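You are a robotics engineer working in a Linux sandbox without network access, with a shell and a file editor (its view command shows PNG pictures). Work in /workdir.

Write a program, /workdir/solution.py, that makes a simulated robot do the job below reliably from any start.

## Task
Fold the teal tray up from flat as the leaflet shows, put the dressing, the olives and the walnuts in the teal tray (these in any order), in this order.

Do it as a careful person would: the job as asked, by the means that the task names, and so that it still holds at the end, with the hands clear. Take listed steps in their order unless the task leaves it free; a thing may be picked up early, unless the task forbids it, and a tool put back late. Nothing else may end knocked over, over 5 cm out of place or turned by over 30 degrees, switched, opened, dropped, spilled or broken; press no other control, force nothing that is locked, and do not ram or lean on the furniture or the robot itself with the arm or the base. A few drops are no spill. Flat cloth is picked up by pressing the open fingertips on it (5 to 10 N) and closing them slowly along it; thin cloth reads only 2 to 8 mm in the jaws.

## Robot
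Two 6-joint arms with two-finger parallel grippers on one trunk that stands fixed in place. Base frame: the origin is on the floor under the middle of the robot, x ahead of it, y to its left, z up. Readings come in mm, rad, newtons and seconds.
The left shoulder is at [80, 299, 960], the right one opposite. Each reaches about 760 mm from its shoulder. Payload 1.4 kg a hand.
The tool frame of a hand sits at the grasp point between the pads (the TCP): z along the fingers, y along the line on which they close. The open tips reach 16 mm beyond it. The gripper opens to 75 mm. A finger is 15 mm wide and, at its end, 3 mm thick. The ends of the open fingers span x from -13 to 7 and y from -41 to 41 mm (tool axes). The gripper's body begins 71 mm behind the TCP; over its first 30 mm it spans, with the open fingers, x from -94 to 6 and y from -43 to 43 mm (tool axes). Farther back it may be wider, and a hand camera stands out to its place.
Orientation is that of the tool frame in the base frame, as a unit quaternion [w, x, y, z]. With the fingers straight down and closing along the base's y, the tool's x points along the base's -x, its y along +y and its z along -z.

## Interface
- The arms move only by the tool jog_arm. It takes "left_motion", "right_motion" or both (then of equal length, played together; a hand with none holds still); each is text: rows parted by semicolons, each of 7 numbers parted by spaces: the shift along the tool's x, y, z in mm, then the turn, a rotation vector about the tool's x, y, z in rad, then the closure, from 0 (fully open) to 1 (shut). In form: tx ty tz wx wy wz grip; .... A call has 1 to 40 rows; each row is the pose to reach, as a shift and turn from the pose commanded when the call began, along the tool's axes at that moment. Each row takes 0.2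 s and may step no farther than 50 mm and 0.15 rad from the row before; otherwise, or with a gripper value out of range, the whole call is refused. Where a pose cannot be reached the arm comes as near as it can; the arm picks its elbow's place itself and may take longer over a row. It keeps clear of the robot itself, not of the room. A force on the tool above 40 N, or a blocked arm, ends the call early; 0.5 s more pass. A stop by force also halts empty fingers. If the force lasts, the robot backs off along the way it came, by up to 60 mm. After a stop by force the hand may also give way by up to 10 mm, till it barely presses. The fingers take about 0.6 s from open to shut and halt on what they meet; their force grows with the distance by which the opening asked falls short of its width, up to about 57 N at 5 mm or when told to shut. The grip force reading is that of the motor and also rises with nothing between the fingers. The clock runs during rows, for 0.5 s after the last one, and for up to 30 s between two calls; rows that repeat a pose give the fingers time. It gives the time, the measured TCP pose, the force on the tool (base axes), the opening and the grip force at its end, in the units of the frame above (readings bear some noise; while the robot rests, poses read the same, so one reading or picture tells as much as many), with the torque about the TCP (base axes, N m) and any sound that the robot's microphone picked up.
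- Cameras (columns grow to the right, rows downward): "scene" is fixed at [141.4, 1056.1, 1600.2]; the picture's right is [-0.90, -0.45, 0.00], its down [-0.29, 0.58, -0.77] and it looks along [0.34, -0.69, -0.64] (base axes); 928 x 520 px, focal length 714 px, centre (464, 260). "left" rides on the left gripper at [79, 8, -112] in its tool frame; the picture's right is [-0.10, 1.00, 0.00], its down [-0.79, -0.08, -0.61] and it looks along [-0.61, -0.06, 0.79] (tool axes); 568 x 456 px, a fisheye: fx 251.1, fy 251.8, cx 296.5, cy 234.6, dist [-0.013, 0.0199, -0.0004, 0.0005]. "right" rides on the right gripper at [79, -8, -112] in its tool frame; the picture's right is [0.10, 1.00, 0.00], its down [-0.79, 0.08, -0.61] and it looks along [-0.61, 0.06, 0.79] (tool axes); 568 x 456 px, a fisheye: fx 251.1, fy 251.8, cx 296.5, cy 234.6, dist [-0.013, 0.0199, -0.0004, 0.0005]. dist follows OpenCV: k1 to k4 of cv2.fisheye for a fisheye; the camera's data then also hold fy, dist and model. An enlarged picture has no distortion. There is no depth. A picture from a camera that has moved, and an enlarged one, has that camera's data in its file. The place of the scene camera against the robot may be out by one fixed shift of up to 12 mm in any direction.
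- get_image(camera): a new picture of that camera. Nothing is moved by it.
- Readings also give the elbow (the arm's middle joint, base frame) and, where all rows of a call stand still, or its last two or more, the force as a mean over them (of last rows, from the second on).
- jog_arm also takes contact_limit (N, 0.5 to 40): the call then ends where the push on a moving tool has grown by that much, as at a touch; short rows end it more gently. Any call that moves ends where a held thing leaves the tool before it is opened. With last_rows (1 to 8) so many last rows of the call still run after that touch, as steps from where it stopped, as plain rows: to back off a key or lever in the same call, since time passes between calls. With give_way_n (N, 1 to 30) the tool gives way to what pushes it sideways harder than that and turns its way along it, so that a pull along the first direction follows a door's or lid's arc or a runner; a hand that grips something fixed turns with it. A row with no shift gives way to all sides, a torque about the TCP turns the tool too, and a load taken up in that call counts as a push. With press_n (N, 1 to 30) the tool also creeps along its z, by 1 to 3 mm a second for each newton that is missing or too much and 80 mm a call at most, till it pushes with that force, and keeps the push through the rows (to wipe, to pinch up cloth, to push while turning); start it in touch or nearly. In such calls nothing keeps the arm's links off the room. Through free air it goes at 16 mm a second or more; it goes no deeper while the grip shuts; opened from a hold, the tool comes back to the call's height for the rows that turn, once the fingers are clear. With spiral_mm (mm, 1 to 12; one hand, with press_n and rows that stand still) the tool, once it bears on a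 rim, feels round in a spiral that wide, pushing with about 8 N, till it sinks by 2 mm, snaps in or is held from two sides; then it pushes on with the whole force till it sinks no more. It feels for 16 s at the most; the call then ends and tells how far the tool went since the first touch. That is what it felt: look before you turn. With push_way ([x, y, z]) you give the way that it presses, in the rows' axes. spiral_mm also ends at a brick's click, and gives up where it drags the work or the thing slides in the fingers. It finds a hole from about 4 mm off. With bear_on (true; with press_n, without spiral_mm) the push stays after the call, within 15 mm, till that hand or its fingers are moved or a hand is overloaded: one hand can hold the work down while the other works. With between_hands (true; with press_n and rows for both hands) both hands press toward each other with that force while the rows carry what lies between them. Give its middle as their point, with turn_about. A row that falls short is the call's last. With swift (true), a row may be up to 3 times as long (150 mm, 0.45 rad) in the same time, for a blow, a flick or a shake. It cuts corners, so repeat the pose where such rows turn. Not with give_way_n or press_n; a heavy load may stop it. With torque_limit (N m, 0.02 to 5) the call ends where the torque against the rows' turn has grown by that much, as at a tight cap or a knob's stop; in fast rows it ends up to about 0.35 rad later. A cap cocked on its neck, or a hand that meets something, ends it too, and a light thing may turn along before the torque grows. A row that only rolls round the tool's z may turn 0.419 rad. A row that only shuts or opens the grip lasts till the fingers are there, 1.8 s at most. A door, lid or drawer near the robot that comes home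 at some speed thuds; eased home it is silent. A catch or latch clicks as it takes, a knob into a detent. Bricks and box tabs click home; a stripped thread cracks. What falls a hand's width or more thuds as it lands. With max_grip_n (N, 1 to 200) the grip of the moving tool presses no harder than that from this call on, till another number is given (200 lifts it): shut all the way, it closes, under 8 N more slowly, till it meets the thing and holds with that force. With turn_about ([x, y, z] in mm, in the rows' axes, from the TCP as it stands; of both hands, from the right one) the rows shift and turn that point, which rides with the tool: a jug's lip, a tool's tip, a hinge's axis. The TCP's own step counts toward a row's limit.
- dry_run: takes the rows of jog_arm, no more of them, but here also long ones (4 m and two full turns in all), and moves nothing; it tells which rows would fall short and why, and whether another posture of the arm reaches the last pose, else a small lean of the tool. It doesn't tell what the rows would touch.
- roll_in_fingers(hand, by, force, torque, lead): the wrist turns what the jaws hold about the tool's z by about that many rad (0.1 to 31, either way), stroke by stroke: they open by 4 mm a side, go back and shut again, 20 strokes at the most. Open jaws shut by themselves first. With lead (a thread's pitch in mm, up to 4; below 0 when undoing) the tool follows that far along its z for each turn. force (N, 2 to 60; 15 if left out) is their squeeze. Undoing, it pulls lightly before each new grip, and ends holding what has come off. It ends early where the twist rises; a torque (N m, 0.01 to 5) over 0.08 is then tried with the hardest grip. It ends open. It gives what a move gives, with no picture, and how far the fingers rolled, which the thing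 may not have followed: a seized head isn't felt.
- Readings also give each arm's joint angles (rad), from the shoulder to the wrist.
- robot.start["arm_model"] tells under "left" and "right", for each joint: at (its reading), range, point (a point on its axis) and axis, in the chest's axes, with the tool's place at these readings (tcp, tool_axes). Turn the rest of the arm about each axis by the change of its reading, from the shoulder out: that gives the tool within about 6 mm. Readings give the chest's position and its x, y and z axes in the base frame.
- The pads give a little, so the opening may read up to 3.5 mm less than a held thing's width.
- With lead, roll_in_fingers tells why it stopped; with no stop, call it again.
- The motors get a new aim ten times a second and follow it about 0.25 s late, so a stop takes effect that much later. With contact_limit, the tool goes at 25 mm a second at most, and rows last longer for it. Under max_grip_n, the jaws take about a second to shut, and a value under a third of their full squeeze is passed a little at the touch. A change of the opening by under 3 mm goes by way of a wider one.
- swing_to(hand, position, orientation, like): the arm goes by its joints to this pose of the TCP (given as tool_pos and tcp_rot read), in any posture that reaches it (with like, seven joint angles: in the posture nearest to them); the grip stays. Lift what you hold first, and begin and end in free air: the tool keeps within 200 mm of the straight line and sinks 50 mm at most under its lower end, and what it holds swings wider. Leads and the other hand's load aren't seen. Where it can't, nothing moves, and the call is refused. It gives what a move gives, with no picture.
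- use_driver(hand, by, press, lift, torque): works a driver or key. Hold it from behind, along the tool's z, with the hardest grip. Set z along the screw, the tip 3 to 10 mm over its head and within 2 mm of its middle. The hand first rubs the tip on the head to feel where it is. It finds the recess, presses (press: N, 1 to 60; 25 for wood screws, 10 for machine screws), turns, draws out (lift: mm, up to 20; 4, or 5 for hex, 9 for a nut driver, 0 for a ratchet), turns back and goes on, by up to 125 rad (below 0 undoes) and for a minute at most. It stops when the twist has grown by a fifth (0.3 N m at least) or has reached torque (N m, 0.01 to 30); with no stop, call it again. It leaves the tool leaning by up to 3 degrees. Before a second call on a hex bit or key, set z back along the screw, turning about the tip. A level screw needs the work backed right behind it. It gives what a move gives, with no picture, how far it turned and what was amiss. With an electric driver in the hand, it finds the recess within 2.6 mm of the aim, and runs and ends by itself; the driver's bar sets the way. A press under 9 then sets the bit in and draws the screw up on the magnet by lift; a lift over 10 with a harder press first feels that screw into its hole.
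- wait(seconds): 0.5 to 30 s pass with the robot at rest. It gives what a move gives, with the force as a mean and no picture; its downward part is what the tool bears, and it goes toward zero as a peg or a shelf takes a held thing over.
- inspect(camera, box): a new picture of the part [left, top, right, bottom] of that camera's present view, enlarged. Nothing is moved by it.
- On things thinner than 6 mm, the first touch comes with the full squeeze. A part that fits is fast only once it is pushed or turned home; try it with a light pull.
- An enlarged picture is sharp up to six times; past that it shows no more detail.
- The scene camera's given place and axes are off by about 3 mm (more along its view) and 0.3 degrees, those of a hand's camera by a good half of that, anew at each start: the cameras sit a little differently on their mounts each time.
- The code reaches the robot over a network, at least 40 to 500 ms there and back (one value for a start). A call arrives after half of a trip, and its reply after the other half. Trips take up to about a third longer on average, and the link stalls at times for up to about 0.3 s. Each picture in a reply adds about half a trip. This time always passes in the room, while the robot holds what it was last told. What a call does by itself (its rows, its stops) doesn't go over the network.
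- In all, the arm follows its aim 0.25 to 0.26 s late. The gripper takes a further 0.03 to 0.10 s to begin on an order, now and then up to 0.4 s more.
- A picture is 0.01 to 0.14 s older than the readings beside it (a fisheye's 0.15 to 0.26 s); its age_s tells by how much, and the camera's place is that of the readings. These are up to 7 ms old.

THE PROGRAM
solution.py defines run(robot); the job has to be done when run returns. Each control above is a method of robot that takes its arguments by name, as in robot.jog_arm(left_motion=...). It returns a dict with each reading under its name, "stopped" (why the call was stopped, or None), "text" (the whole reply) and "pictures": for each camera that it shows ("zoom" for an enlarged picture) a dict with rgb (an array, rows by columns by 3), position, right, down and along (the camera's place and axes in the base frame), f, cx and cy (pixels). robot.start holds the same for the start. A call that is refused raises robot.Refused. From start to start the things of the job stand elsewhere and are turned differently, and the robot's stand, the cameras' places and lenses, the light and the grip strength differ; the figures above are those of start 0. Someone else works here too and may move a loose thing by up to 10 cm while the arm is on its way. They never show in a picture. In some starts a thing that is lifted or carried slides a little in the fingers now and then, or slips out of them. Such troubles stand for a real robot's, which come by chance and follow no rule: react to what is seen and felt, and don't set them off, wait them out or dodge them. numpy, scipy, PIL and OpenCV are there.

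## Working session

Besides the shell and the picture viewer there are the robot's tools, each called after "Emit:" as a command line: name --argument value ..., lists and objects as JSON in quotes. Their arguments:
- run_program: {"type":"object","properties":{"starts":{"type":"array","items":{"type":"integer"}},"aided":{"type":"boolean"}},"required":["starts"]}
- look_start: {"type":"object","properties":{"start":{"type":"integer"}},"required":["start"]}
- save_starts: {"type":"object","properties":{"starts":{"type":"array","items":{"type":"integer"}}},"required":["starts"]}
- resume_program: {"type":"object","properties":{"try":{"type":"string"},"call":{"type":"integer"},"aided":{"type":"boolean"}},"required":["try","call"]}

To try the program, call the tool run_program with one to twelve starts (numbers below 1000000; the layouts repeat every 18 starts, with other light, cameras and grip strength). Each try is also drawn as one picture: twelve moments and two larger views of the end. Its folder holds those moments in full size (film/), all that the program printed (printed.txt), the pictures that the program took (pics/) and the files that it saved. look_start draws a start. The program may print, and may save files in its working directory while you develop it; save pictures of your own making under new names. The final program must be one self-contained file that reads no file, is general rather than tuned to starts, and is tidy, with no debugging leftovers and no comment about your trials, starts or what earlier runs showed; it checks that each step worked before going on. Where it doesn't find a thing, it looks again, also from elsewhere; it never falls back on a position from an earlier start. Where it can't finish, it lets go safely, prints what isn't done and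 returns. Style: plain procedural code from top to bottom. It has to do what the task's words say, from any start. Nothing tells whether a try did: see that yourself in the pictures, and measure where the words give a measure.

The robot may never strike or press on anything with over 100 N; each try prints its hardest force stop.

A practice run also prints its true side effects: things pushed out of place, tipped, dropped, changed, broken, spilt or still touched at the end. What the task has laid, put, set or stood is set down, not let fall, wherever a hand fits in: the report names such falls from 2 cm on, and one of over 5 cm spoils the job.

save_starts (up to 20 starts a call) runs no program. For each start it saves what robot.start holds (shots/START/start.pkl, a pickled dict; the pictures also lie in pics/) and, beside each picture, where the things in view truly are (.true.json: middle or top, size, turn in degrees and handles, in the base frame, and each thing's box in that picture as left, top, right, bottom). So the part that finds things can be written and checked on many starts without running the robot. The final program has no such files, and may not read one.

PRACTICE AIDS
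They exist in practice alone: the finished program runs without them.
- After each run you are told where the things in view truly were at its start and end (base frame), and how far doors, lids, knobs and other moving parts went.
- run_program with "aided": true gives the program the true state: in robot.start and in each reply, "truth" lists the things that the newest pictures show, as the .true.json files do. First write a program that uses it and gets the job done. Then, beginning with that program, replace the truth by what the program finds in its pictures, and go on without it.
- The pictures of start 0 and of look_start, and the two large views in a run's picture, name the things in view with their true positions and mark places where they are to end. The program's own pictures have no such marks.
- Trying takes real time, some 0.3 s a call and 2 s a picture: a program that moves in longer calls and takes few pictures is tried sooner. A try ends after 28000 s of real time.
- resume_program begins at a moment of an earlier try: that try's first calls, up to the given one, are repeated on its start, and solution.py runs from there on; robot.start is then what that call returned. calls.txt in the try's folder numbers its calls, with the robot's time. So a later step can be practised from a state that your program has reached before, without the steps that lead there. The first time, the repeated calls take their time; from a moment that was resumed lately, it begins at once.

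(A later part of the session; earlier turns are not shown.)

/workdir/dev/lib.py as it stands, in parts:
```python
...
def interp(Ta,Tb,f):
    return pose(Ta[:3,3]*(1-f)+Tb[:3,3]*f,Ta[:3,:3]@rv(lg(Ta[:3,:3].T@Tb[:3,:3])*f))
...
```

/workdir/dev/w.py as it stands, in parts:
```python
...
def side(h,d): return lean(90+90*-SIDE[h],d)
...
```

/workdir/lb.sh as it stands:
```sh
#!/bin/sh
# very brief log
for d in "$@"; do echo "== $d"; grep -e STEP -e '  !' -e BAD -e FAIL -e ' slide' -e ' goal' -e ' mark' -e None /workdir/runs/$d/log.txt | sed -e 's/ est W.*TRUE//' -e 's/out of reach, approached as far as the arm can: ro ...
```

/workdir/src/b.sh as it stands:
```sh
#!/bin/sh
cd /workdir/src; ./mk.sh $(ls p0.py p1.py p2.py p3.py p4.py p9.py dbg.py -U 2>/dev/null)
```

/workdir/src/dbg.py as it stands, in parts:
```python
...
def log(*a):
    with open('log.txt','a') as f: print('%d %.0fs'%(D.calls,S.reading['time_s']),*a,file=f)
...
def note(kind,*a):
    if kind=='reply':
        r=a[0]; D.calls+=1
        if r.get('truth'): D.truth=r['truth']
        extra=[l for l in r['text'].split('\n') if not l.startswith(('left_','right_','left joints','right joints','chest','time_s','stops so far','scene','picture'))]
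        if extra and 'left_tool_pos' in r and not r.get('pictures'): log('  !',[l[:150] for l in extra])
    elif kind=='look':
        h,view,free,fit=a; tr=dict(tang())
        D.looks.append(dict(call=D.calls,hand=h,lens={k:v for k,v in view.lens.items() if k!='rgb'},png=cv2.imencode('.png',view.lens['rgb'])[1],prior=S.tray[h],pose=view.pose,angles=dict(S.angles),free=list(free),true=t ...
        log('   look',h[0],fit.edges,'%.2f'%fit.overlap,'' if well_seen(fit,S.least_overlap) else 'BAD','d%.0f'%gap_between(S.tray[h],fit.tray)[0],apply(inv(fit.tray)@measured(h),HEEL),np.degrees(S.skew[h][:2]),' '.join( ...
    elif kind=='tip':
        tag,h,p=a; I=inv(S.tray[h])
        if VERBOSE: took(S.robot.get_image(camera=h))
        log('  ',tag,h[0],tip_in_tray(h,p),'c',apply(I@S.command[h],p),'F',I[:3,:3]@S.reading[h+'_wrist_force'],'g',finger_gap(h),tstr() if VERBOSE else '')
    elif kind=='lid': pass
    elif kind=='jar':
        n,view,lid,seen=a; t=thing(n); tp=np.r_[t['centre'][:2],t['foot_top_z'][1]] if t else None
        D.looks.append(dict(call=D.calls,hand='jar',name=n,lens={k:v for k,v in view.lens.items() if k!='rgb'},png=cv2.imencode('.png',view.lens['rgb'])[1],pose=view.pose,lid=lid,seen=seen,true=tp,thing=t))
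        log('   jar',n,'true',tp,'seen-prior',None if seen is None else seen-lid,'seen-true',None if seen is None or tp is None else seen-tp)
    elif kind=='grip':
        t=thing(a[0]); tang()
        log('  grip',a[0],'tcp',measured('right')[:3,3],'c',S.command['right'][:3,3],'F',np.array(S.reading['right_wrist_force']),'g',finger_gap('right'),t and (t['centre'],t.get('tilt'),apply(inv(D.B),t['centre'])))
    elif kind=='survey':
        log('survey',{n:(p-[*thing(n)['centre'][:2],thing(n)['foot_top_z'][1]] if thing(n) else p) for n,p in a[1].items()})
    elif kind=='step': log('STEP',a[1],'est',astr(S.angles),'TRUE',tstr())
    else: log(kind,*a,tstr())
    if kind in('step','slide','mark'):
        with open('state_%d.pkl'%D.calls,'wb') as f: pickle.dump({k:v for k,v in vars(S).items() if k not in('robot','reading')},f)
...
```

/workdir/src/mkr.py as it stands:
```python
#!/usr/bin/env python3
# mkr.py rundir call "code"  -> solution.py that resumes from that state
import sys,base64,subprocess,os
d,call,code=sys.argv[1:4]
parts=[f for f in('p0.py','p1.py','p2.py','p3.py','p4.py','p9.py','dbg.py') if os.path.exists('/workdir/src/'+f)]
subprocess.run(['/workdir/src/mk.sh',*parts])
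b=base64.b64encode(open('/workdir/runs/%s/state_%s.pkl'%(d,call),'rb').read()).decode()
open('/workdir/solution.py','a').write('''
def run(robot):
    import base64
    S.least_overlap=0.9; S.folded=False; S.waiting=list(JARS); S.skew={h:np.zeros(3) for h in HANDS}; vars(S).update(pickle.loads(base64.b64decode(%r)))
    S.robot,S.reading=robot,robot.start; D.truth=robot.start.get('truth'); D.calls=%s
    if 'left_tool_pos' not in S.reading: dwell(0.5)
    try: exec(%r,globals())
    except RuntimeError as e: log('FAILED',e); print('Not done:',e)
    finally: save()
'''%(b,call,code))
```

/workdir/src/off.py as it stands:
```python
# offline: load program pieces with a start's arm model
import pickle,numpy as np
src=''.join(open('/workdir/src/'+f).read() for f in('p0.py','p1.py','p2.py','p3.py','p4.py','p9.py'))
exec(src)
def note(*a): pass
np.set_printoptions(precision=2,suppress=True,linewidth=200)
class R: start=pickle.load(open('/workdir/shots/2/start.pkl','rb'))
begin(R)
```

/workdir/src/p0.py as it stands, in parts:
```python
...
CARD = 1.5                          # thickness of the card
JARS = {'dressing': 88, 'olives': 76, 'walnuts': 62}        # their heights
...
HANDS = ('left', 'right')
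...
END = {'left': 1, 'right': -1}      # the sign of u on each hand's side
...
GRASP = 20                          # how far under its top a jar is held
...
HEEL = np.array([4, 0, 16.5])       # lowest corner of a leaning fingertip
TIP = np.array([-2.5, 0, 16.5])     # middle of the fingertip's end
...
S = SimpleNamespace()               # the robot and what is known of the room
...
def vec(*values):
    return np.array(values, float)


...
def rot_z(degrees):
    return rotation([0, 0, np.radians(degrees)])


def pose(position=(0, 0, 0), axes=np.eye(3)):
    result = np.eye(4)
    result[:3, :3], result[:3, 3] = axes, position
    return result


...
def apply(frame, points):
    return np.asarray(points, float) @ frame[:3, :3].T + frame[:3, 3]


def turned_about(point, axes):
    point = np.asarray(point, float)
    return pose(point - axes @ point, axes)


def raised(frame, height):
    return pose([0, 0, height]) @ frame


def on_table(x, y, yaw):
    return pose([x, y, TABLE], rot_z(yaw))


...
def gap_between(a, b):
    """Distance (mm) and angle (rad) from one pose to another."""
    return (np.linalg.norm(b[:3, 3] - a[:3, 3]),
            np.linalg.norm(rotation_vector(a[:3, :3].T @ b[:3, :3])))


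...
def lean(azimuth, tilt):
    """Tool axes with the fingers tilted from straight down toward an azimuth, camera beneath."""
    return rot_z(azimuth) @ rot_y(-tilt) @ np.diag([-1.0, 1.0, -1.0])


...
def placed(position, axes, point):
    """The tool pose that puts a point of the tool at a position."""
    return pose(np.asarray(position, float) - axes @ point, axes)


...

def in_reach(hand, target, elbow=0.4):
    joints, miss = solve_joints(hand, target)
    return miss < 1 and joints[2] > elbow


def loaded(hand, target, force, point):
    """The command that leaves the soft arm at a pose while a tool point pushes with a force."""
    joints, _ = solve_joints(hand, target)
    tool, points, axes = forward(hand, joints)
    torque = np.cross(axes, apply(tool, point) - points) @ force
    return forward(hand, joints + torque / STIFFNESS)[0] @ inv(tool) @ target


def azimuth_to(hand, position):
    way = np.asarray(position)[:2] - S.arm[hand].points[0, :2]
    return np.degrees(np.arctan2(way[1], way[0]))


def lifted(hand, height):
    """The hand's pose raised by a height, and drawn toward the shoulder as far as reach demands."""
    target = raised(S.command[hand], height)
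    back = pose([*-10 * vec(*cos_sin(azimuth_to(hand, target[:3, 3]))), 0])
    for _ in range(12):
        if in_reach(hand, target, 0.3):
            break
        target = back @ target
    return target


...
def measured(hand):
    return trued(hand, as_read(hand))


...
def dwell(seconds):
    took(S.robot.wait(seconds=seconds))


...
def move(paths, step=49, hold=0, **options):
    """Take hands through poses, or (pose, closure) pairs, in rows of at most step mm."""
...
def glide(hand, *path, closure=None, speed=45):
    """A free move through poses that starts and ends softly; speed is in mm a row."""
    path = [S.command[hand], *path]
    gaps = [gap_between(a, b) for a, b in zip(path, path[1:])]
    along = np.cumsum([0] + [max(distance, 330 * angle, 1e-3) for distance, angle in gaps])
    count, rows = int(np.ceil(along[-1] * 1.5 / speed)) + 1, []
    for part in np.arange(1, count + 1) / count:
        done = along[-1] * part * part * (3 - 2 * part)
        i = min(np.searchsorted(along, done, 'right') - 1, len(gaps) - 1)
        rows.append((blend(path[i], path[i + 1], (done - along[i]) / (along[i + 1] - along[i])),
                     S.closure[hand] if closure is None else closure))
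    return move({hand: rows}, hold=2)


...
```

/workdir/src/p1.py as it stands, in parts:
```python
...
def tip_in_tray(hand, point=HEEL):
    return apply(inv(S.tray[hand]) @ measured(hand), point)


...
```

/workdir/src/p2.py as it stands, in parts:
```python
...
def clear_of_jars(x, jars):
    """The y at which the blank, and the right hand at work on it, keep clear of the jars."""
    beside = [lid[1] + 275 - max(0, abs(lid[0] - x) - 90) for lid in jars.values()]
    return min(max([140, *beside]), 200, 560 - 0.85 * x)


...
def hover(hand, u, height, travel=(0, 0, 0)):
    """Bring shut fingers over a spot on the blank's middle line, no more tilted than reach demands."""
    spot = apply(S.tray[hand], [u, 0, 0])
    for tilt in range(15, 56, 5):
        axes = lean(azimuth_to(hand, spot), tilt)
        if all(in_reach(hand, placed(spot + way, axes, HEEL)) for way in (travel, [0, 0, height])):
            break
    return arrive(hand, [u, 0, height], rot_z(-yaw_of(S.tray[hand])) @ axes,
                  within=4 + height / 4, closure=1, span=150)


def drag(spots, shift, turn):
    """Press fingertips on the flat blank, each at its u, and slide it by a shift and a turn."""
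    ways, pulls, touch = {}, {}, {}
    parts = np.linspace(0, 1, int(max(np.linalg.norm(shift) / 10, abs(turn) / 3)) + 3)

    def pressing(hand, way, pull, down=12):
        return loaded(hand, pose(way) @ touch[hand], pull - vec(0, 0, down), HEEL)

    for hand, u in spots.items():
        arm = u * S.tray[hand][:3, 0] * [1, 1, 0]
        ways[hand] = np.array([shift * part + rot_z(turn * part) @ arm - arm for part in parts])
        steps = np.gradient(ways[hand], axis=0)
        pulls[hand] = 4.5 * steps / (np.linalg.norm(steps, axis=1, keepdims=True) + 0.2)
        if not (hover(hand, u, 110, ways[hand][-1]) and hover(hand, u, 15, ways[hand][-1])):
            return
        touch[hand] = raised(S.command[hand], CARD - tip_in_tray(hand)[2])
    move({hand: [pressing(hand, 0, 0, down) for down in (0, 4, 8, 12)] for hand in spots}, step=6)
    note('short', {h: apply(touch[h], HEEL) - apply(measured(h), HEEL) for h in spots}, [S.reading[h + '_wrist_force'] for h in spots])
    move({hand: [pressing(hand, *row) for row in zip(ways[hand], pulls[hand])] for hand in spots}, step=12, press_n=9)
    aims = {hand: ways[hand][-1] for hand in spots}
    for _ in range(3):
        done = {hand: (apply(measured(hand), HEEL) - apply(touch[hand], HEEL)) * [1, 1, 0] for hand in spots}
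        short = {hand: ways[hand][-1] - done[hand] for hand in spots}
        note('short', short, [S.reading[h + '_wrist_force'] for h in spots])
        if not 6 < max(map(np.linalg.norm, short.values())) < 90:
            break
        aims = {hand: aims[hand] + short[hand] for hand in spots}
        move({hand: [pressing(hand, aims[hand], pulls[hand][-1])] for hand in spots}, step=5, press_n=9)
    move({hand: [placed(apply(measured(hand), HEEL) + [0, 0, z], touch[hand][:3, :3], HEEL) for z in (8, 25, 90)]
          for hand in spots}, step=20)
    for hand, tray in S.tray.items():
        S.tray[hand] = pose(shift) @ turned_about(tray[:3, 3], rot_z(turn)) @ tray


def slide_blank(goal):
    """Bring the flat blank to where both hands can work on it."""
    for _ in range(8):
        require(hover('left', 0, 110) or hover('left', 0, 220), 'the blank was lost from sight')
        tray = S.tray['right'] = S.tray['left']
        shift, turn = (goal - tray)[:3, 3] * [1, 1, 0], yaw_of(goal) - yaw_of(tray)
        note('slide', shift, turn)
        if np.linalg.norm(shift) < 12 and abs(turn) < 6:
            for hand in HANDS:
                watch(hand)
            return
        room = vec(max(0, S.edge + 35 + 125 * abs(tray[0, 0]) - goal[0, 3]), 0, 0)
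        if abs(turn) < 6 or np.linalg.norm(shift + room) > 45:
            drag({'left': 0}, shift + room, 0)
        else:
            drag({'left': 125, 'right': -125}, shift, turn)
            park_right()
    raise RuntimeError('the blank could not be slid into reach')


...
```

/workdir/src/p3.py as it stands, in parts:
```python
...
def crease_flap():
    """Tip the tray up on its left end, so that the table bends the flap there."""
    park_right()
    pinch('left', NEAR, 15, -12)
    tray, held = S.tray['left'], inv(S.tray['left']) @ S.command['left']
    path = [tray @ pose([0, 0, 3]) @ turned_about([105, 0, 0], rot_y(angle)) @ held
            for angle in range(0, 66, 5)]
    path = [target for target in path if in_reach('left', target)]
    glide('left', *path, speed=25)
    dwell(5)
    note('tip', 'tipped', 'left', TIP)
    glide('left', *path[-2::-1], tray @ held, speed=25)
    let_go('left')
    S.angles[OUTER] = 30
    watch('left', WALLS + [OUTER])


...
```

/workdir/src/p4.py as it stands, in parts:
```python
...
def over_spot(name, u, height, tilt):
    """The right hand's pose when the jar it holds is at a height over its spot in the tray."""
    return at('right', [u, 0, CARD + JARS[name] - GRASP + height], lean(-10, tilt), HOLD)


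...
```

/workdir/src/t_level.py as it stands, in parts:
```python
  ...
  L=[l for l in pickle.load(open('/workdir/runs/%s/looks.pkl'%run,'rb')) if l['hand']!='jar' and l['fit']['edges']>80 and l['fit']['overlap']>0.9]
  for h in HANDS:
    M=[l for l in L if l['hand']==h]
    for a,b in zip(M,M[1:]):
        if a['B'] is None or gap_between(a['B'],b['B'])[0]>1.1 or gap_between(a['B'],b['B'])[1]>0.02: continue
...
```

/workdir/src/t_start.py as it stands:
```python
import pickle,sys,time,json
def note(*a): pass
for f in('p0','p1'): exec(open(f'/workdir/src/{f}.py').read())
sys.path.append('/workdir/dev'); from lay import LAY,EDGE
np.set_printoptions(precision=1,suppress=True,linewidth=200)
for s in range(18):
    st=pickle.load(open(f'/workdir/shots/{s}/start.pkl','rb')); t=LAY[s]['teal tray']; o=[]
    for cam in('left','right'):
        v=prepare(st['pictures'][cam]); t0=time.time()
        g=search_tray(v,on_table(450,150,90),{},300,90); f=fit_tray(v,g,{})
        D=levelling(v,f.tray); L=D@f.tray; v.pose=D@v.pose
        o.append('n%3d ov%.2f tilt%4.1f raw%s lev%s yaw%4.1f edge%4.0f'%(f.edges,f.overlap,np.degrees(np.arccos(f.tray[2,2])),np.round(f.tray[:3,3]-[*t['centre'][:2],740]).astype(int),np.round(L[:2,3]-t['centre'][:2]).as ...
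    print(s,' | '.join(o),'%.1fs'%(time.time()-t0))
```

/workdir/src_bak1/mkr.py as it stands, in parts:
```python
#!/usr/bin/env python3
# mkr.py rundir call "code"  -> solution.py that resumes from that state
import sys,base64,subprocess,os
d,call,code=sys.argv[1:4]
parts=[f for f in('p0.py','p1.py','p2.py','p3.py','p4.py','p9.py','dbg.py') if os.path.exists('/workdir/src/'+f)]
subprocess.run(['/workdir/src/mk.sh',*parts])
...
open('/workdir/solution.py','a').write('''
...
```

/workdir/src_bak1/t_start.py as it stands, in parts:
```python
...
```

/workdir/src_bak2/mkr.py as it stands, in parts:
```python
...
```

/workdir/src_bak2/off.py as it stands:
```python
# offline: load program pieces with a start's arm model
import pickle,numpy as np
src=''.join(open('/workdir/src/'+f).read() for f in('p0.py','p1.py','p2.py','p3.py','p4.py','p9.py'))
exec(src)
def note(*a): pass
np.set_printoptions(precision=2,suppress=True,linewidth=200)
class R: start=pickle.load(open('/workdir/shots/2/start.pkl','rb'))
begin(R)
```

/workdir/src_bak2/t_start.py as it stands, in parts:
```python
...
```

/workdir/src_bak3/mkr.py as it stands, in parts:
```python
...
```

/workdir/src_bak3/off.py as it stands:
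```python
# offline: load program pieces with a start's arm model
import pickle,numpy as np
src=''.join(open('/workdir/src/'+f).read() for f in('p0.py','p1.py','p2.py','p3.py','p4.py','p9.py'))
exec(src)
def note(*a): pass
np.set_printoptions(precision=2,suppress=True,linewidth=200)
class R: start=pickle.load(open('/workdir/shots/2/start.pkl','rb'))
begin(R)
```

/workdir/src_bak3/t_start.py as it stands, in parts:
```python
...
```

View /tmp/v.png

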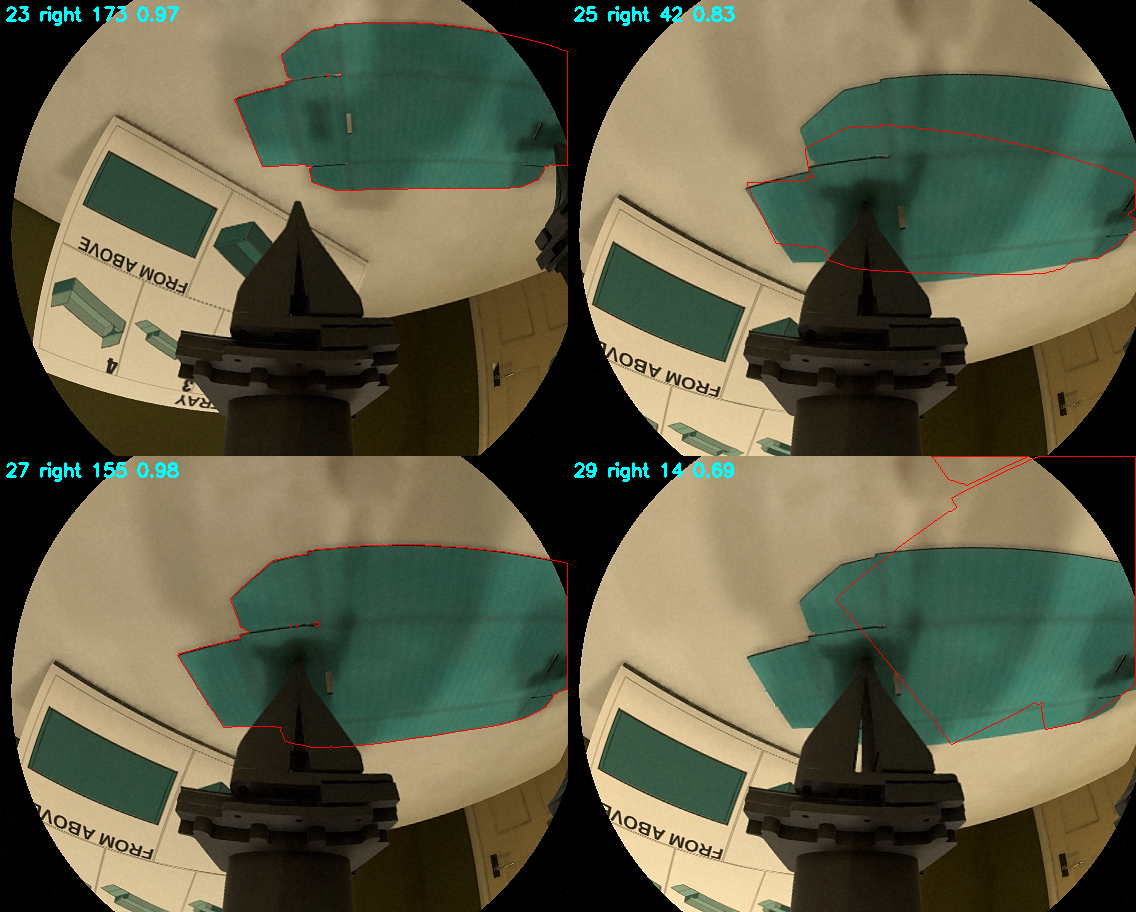

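```bash
cd /workdir/src; python3 mkr.py 076_start17 17 "
_t=took
def took(r):
    _t(r)
    if 'right_tool_pos' in r: log('  R',np.array(r['right_tool_pos']),'cmd',S.command['right'][:3,3],'j',str([round(x,2) for x in r['right_joint angles']]),'F',np.array(r['right_wrist_force']),'elbow',np.array(r['right_elbow']))
    return r
S.tray['right']=S.tray['left']
hover('left',125,110,vec(50,70,0)); hover('left',125,15,vec(50,70,0))
way=vec(-135,-20,0)
hover('right',-125,110,way)
spot=apply(S.tray['right'],[-125,0,0])
for tilt in range(15,56,5):
    axes=lean(azimuth_to('right',spot),tilt)
    log(tilt,[str(np.round(solve_joints('right',placed(spot+w,axes,HEEL))[0][2],2))+' %.1f'%solve_joints('right',placed(spot+w,axes,HEEL))[1] for w in (way,[0,0,15])])
_g=glide
def glide(*a,**k):
    r=_g(*a,**k); dwell(0.5); dwell(1); raise RuntimeError('stop')
hover('right',-125,15,way)
"
```

```text
(no output)
```

Emit:
resume_program --try "076_start17" --call 17 --aided true

```text
start 17: the program ran to its end; ended at 40 s after 9 calls; force stops 0; side effects: none; picture: runs/077_start17/film.png
truly, at the start (base frame, mm): teal tray middle [442.0, 24.0, 741.0], turned -36.0 degrees; dressing middle [527.0, -262.0, 796.0], turned 8.0 degrees; teal tray inside top [444.0, 27.0, 742.0], turned -36.0 degrees; olives middle [597.0, -301.0, 790.0], turned 16.0 degrees; walnuts middle [666.0, -341.0, 783.0], turned 24.0 degrees; teal tray left wall top middle [320.0, 112.0, 741.0], turned to -0.0 degrees (shut 90.0, open 0.0); teal tray left outer wall middle [339.0, 98.0, 741.0], turned to 0.0 degrees (shut 90.0, open 0.0); teal tray left inner wall middle [302.0, 125.0, 741.0], turned to -0.0 degrees (shut 90.0, open 0.0); teal tray left front ear middle [304.0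, 42.0, 741.0], turned to 0.0 degrees (shut 90.0, open 0.0); teal tray left back ear middle [381.0, 148.0, 741.0], turned to 0.0 degrees (shut 90.0, open 0.0); teal tray front wall middle [403.0, -31.0, 741.0], turned to -0.0 degrees (shut 90.0, open 0.0); teal tray back wall middle [481.0, 78.0, 741.0], turned to -0.0 degrees (shut 90.0, open 0.0); teal tray right outer wall middle [545.0, -50.0, 741.0], turned to 0.0 degrees (shut 90.0, open 0.0); teal tray right front ear middle [503.0, -101.0, 741.0], turned to 0.0 degrees (shut 90.0, open 0.0); teal tray right back ear middle [580.0, 5.0, 741.0], turned to 0.0 degrees (shut 90.0, open 0.0); teal tray right wall top middle [564.0, -64.0, 741.0], turned to -0.0 degrees (shut 90.0, open 0.0)
truly, at the end (base frame, mm): teal tray middle [407.0, 111.0, 741.0], turned -37.0 degrees; dressing middle [527.0, -262.0, 796.0], turned 8.0 degrees; teal tray inside top [409.0, 114.0, 742.0], turned -37.0 degrees; olives middle [597.0, -301.0, 790.0], turned 16.0 degrees; walnuts middle [666.0, -341.0, 783.0], turned 24.0 degrees; teal tray left outer wall middle [305.0, 186.0, 741.0], turned to 0.1 degrees (shut 90.0, open 0.0); teal tray right outer wall middle [509.0, 35.0, 741.0], turned to -0.0 degrees (shut 90.0, open 0.0); teal tray left wall top middle [286.0, 200.0, 741.0], turned to -0.0 degrees (shut 90.0, open 0.0); teal tray right wall top middle [527.0, 21.0, 741.0], turned to 0.6 degrees (shut 90.0, open 0.0); teal tray left inner wall middle [268.0, 214.0, 741.0], turned to -0.0 degrees (shut 90.0, open 0.0); teal tray right front ear middle [466.0, -15.0, 741.0], turned to 0.3 degrees (shut 90.0, open 0.0); teal tray right inner wall middle [546.0, 8.0, 741.0], turned to 0.0 degrees (shut 90.0, open 0.0);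 teal tray left back ear middle [347.0, 236.0, 741.0], turned to 0.0 degrees (shut 90.0, open 0.0); teal tray left front ear middle [269.0, 131.0, 741.0], turned to 0.2 degrees (shut 90.0, open 0.0); teal tray right back ear middle [544.0, 90.0, 741.0], turned to 0.2 degrees (shut 90.0, open 0.0); teal tray front wall middle [367.0, 57.0, 741.0], turned to 0.1 degrees (shut 90.0, open 0.0)
truly, parts that move: teal tray left wall top turns from 90 (shut) to 0 (open) degrees: -0 at the start, -0 to -0 on the way, -0 at the end; teal tray left outer wall turns from 90 (shut) to 0 (open) degrees: 0 at the start, 0 to 0.2 on the way, 0.1 at the end; teal tray left inner wall turns from 90 (shut) to 0 (open) degrees: -0 at the start, -0 to -0 on the way, -0 at the end; teal tray left front ear turns from 90 (shut) to 0 (open) degrees: 0 at the start, 0 to 0.2 on the way, 0.2 at the end; teal tray left back ear turns from 90 (shut) to 0 (open) degrees: 0 at the start, 0 to 0 on the way, 0 at the end; teal tray front wall turns from 90 (shut) to 0 (open) degrees: -0 at the start, -0 to 0.1 on the way, 0.1 at the end; teal tray back wall turns from 90 (shut) to 0 (open) degrees: -0 at the start, -0 to 0.2 on the way, 0.2 at the end; teal tray right outer wall turns from 90 (shut) to 0 (open) degrees: 0 at the start, 0 to 0.2 on the way, -0 at the end
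Not done: stop
```

```bash
cd /workdir; cat runs/077*/log.txt | cut -c1-220 | tail -32
```

```text
18 28s   R [ 329. -230. 1060.] cmd [ 330. -230. 1060.] j [0.32, -0.42, 0.0, 1.96, 0.9, 1.73, 0.18] F [-0.  0.  0.] elbow [ -24. -328. 1201.]
19 28s    look l 164 0.95  d1 [124.  -1. 112.] [-0. -2.] 
20 31s   R [ 329. -230. 1060.] cmd [ 330. -230. 1060.] j [0.32, -0.42, 0.0, 1.96, 0.9, 1.73, 0.18] F [ 0.  0. -1.] elbow [ -24. -328. 1201.]
21 31s    look l 132 0.97  d1 [125.  -2.  14.] [-0. -2.] 
22 35s   R [506.  38. 864.] cmd [ 330. -230. 1060.] j [0.65, 1.01, 0.0, 0.8, 0.89, 1.58, 0.0] F [-3. -3. -1.] elbow [ 254. -153. 1100.]
23 35s    look r 170 0.97  d28 [-138.   10.   98.] [0. 0.] 
23 35s 15 ['1.62 0.0', '0.49 0.0']
23 35s 20 ['1.75 0.0', '0.89 0.0']
23 35s 25 ['1.87 0.0', '1.12 0.0']
23 35s 30 ['1.98 0.0', '1.3 0.0']
23 35s 35 ['2.09 0.0', '1.45 0.0']
23 35s 40 ['2.18 0.0', '1.59 0.0']
23 35s 45 ['2.26 0.0', '1.7 0.0']
23 35s 50 ['2.34 0.0', '1.8 0.0']
23 35s 55 ['2.4 0.0', '1.88 0.0']
24 37s   R [517.  64. 802.] cmd [507.  39. 865.] j [0.66, 1.3, 0.0, 0.48, 0.94, 1.52, -0.0] F [-1. -1. 20.] elbow [ 277. -132. 1030.]
25 38s   R [504.  54. 782.] cmd [504.  55. 782.] j [0.66, 1.33, 0.0, 0.49, 0.98, 1.52, -0.0] F [-4. -5.  1.] elbow [ 278. -131. 1024.]
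26 40s   R [500.  51. 777.] cmd [504.  55. 782.] j [0.66, 1.33, 0.0, 0.51, 0.99, 1.52, -0.0] F [-25. -19.  -2.] elbow [ 278. -131. 1024.]
26 40s FAILED stop
```

```bash
cd /workdir/src; cat > /tmp/t.py <<'EOF'
exec(open('/workdir/src/t_start.py').read().split('for s in range')[0])
for s in range(18):
    out=[]
    x=max(EDGE[s]+70,360); lids={n:np.r_[LAY[s][n]['centre'][:2],752+JARS[n]] for n in JARS}
    y=clear_of_jars(max(EDGE[s]+107,345),lids); S.tray={'right':on_table(x,y,78)}
    names=sorted(JARS,key=lambda n:np.linalg.norm(lids[n][:2]-[60,-300]))
    for n,u in zip(names,(60,0,-60)):
        lid=lids[n]; r=[]
        for el in (0.4,0.8):
            for tilt in range(24,66,3):
                taking=pose(lid-[0,0,GRASP],lean(azimuth_to('right',lid),tilt))
                if all(in_reach('right',t,el) for t in (taking,raised(taking,50),over_spot(n,u,70,tilt))): break
            r.append(tilt)
        out.append((n[0],int(np.linalg.norm(lid[:2]-[60,-300])),r))
    print(s,x,round(y),out)
EOF
python3 /tmp/t.py
```

```text
Traceback (most recent call last):
  File "/tmp/t.py", line 5, in <module>
    y=clear_of_jars(max(EDGE[s]+107,345),lids); S.tray={'right':on_table(x,y,78)}
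      ^^^^^^^^^^^^^
NameError: name 'clear_of_jars' is not defined
```

```bash
cd /workdir/src; cat t_start.py | head -8; sed -i "1a exec(open('/workdir/src/off.py').read())" /tmp/t.py; python3 /tmp/t.py
```

```text
import pickle,sys,time,json
def note(*a): pass
for f in('p0','p1'): exec(open(f'/workdir/src/{f}.py').read())
sys.path.append('/workdir/dev'); from lay import LAY,EDGE
np.set_printoptions(precision=1,suppress=True,linewidth=200)
for s in range(18):
    st=pickle.load(open(f'/workdir/shots/{s}/start.pkl','rb')); t=LAY[s]['teal tray']; o=[]
    for cam in('left','right'):
0 425 167 [('d', 434, [45, 51]), ('o', 510, [30, 36]), ('w', 589, [27, 33])]
1 360 140 [('w', 260, [30, 33]), ('o', 329, [24, 24]), ('d', 402, [24, 24])]
2 370 140 [('o', 613, [36, 39]), ('w', 615, [33, 39]), ('d', 622, [36, 42])]
3 373 140 [('w', 353, [30, 36]), ('o', 432, [24, 24]), ('d', 512, [24, 24])]
4 360 140 [('d', 317, [30, 36]), ('o', 387, [24, 24]), ('w', 460, [24, 24])]
5 360 171 [('o', 303, [36, 39]), ('d', 310, [24, 27]), ('w', 316, [24, 24])]
6 375 140 [('d', 450, [33, 36]), ('o', 530, [24, 24]), ('w', 610, [33, 39])]
7 360 140 [('d', 303, [30, 36]), ('o', 383, [24, 24]), ('w', 463, [24, 24])]
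8 375 140 [('d', 408, [33, 36]), ('o', 466, [24, 24]), ('w', 530, [24, 24])]
9 373 187 [('d', 378, [42, 45]), ('o', 424, [27, 33]), ('w', 480, [24, 24])]
10 360 140 [('d', 267, [30, 36]), ('o', 340, [24, 24]), ('w', 415, [24, 24])]
11 374 140 [('w', 344, [30, 36]), ('o', 421, [24, 24]), ('d', 500, [24, 24])]
12 360 140 [('w', 283, [30, 33]), ('o', 350, [24, 24]), ('d', 421, [24, 24])]
13 360 140 [('w', 430, [30, 33]), ('o', 459, [24, 24]), ('d', 500, [24, 24])]
14 360 140 [('w', 322, [30, 33]), ('o', 331, [24, 24]), ('d', 359, [24, 24])]
15 370 140 [('w', 532, [30, 36]), ('o', 610, [33, 39]), ('d', 690, [54, 60])]
16 360 140 [('d', 350, [30, 36]), ('o', 369, [24, 24]), ('w', 403, [24, 24])]
17 360 140 [('d', 468, [30, 36]), ('o', 537, [24, 24]), ('w', 607, [33, 36])]
```

```bash
cd /workdir/src; python3 - <<'EOF'
def sub(f,a,b):
    s=open(f).read(); assert s.count(a)==1,(f,a,s.count(a)); open(f,'w').write(s.replace(a,b))
sub('p0.py','def in_reach(hand, target, elbow=0.4):\n','def in_reach(hand, target, elbow=0.6):\n    """Whether the arm gets there with its elbow still bent by so many rad."""\n')
sub('p0.py',"if in_reach(hand, target, 0.3):","if in_reach(hand, target, 0.5):")
sub('p0.py','''    return move({hand: rows}, hold=2)
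''','''    done = move({hand: rows}, hold=2)
    if gap_between(S.command[hand], measured(hand))[0] > 12:
        note('tip', 'unsettled', hand, TIP)
        dwell(1)
    return done
''')
sub('p0.py','"""A free move through poses that starts and ends softly; speed is in mm a row."""','"""A free move through poses that starts softly and ends at rest; speed is in mm a row."""')
sub('p3.py',"if in_reach('left', target)]","if in_reach('left', target, 0.4)]")
sub('p2.py','''    """Bring shut fingers over a spot on the blank's middle line, no more tilted than reach demands."""
    spot = apply(S.tray[hand], [u, 0, 0])
    for tilt in range(15, 56, 5):
        axes = lean(azimuth_to(hand, spot), tilt)
        if all(in_reach(hand, placed(spot + way, axes, HEEL)) for way in (travel, [0, 0, height])):
            break
''','''    """Bring shut fingers over a spot on the blank's middle line, no more tilted than reach demands.

    Close to the shoulder the hand is turned so that its camera stands out to the side."""
    spot = apply(S.tray[hand], [u, 0, 0])
    nearest = min(np.linalg.norm((place - S.arm[hand].points[0])[:2]) for place in (spot, spot + travel))
    azimuth = azimuth_to(hand, spot) - END[hand] * np.interp(nearest, (200, 310), (70, 0))
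    for tilt in range(15, 56, 5):
        axes = lean(azimuth, tilt)
        if all(in_reach(hand, placed(spot + way, axes, HEEL), 0.9) for way in (travel, [0, 0, height])):
            break
''')
s=open('p2.py').read()
a=s.index('def drag'); b=s.index('def slide_blank')
s=s[:a]+'''def drag(spots, shift, turn):
    """Press fingertips on the flat blank, each at its u, and slide it by a shift and a turn."""
    ways, pulls, touch = {}, {}, {}
    parts = np.linspace(0, 1, int(max(np.linalg.norm(shift) / 10, abs(turn) / 3)) + 3)

    def pressing(hand, way, pull, down=12):
        return loaded(hand, pose(way) @ touch[hand], pull - vec(0, 0, down), HEEL)

    for hand, u in spots.items():
        arm = u * S.tray[hand][:3, 0] * [1, 1, 0]
        way = np.array([shift * part + rot_z(turn * part) @ arm - arm for part in parts])
        steps = np.gradient(way, axis=0)
        steps /= np.linalg.norm(steps, axis=1, keepdims=True) + 0.2
        ways[hand], pulls[hand] = way + 4 * steps * parts[:, None], 5 * steps
        if not (hover(hand, u, 110, way[-1]) and hover(hand, u, 15, way[-1])):
            return
        touch[hand] = raised(S.command[hand], CARD - tip_in_tray(hand)[2])
    going = (move({hand: [pressing(hand, 0, 0, down) for down in (0, 4, 8, 12)] for hand in spots}, step=6)
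             and move({hand: [pressing(hand, *row) for row in zip(ways[hand], pulls[hand])] for hand in spots},
                      step=12, press_n=9))
    aims = {hand: ways[hand][-1] for hand in spots}
    for _ in range(3):
        short = {hand: (apply(touch[hand], HEEL) + ways[hand][-1] - apply(measured(hand), HEEL)) * [1, 1, 0]
                 for hand in spots}
        note('short', short, [S.reading[h + '_wrist_force'] for h in spots])
        if not (going and 6 < max(map(np.linalg.norm, short.values())) < 40):
            break
        aims = {hand: aims[hand] + short[hand] for hand in spots}
        going = move({hand: [pressing(hand, aims[hand], pulls[hand][-1])] for hand in spots}, step=5, press_n=9)
    move({hand: [placed(apply(measured(hand), HEEL) + [0, 0, z], touch[hand][:3, :3], HEEL) for z in (8, 25, 90)]
          for hand in spots}, step=20)
    for hand, tray in S.tray.items():
        S.tray[hand] = pose(shift) @ turned_about(tray[:3, 3], rot_z(turn)) @ tray


'''+s[b:]
open('p2.py','w').write(s)
sub('dbg.py',"        if extra and","        for h in HANDS:\n            if h+'_joint angles' in r and r[h+'_joint angles'][3]<0.5: log('   elbow',h[0],'%.2f'%r[h+'_joint angles'][3])\n        if extra and")
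EOF
./b.sh; sed -i 's/-e BAD -e FAIL/-e BAD -e unsettled -e elbow -e FAIL/' ../lb.sh
```

```text
(no output)
```

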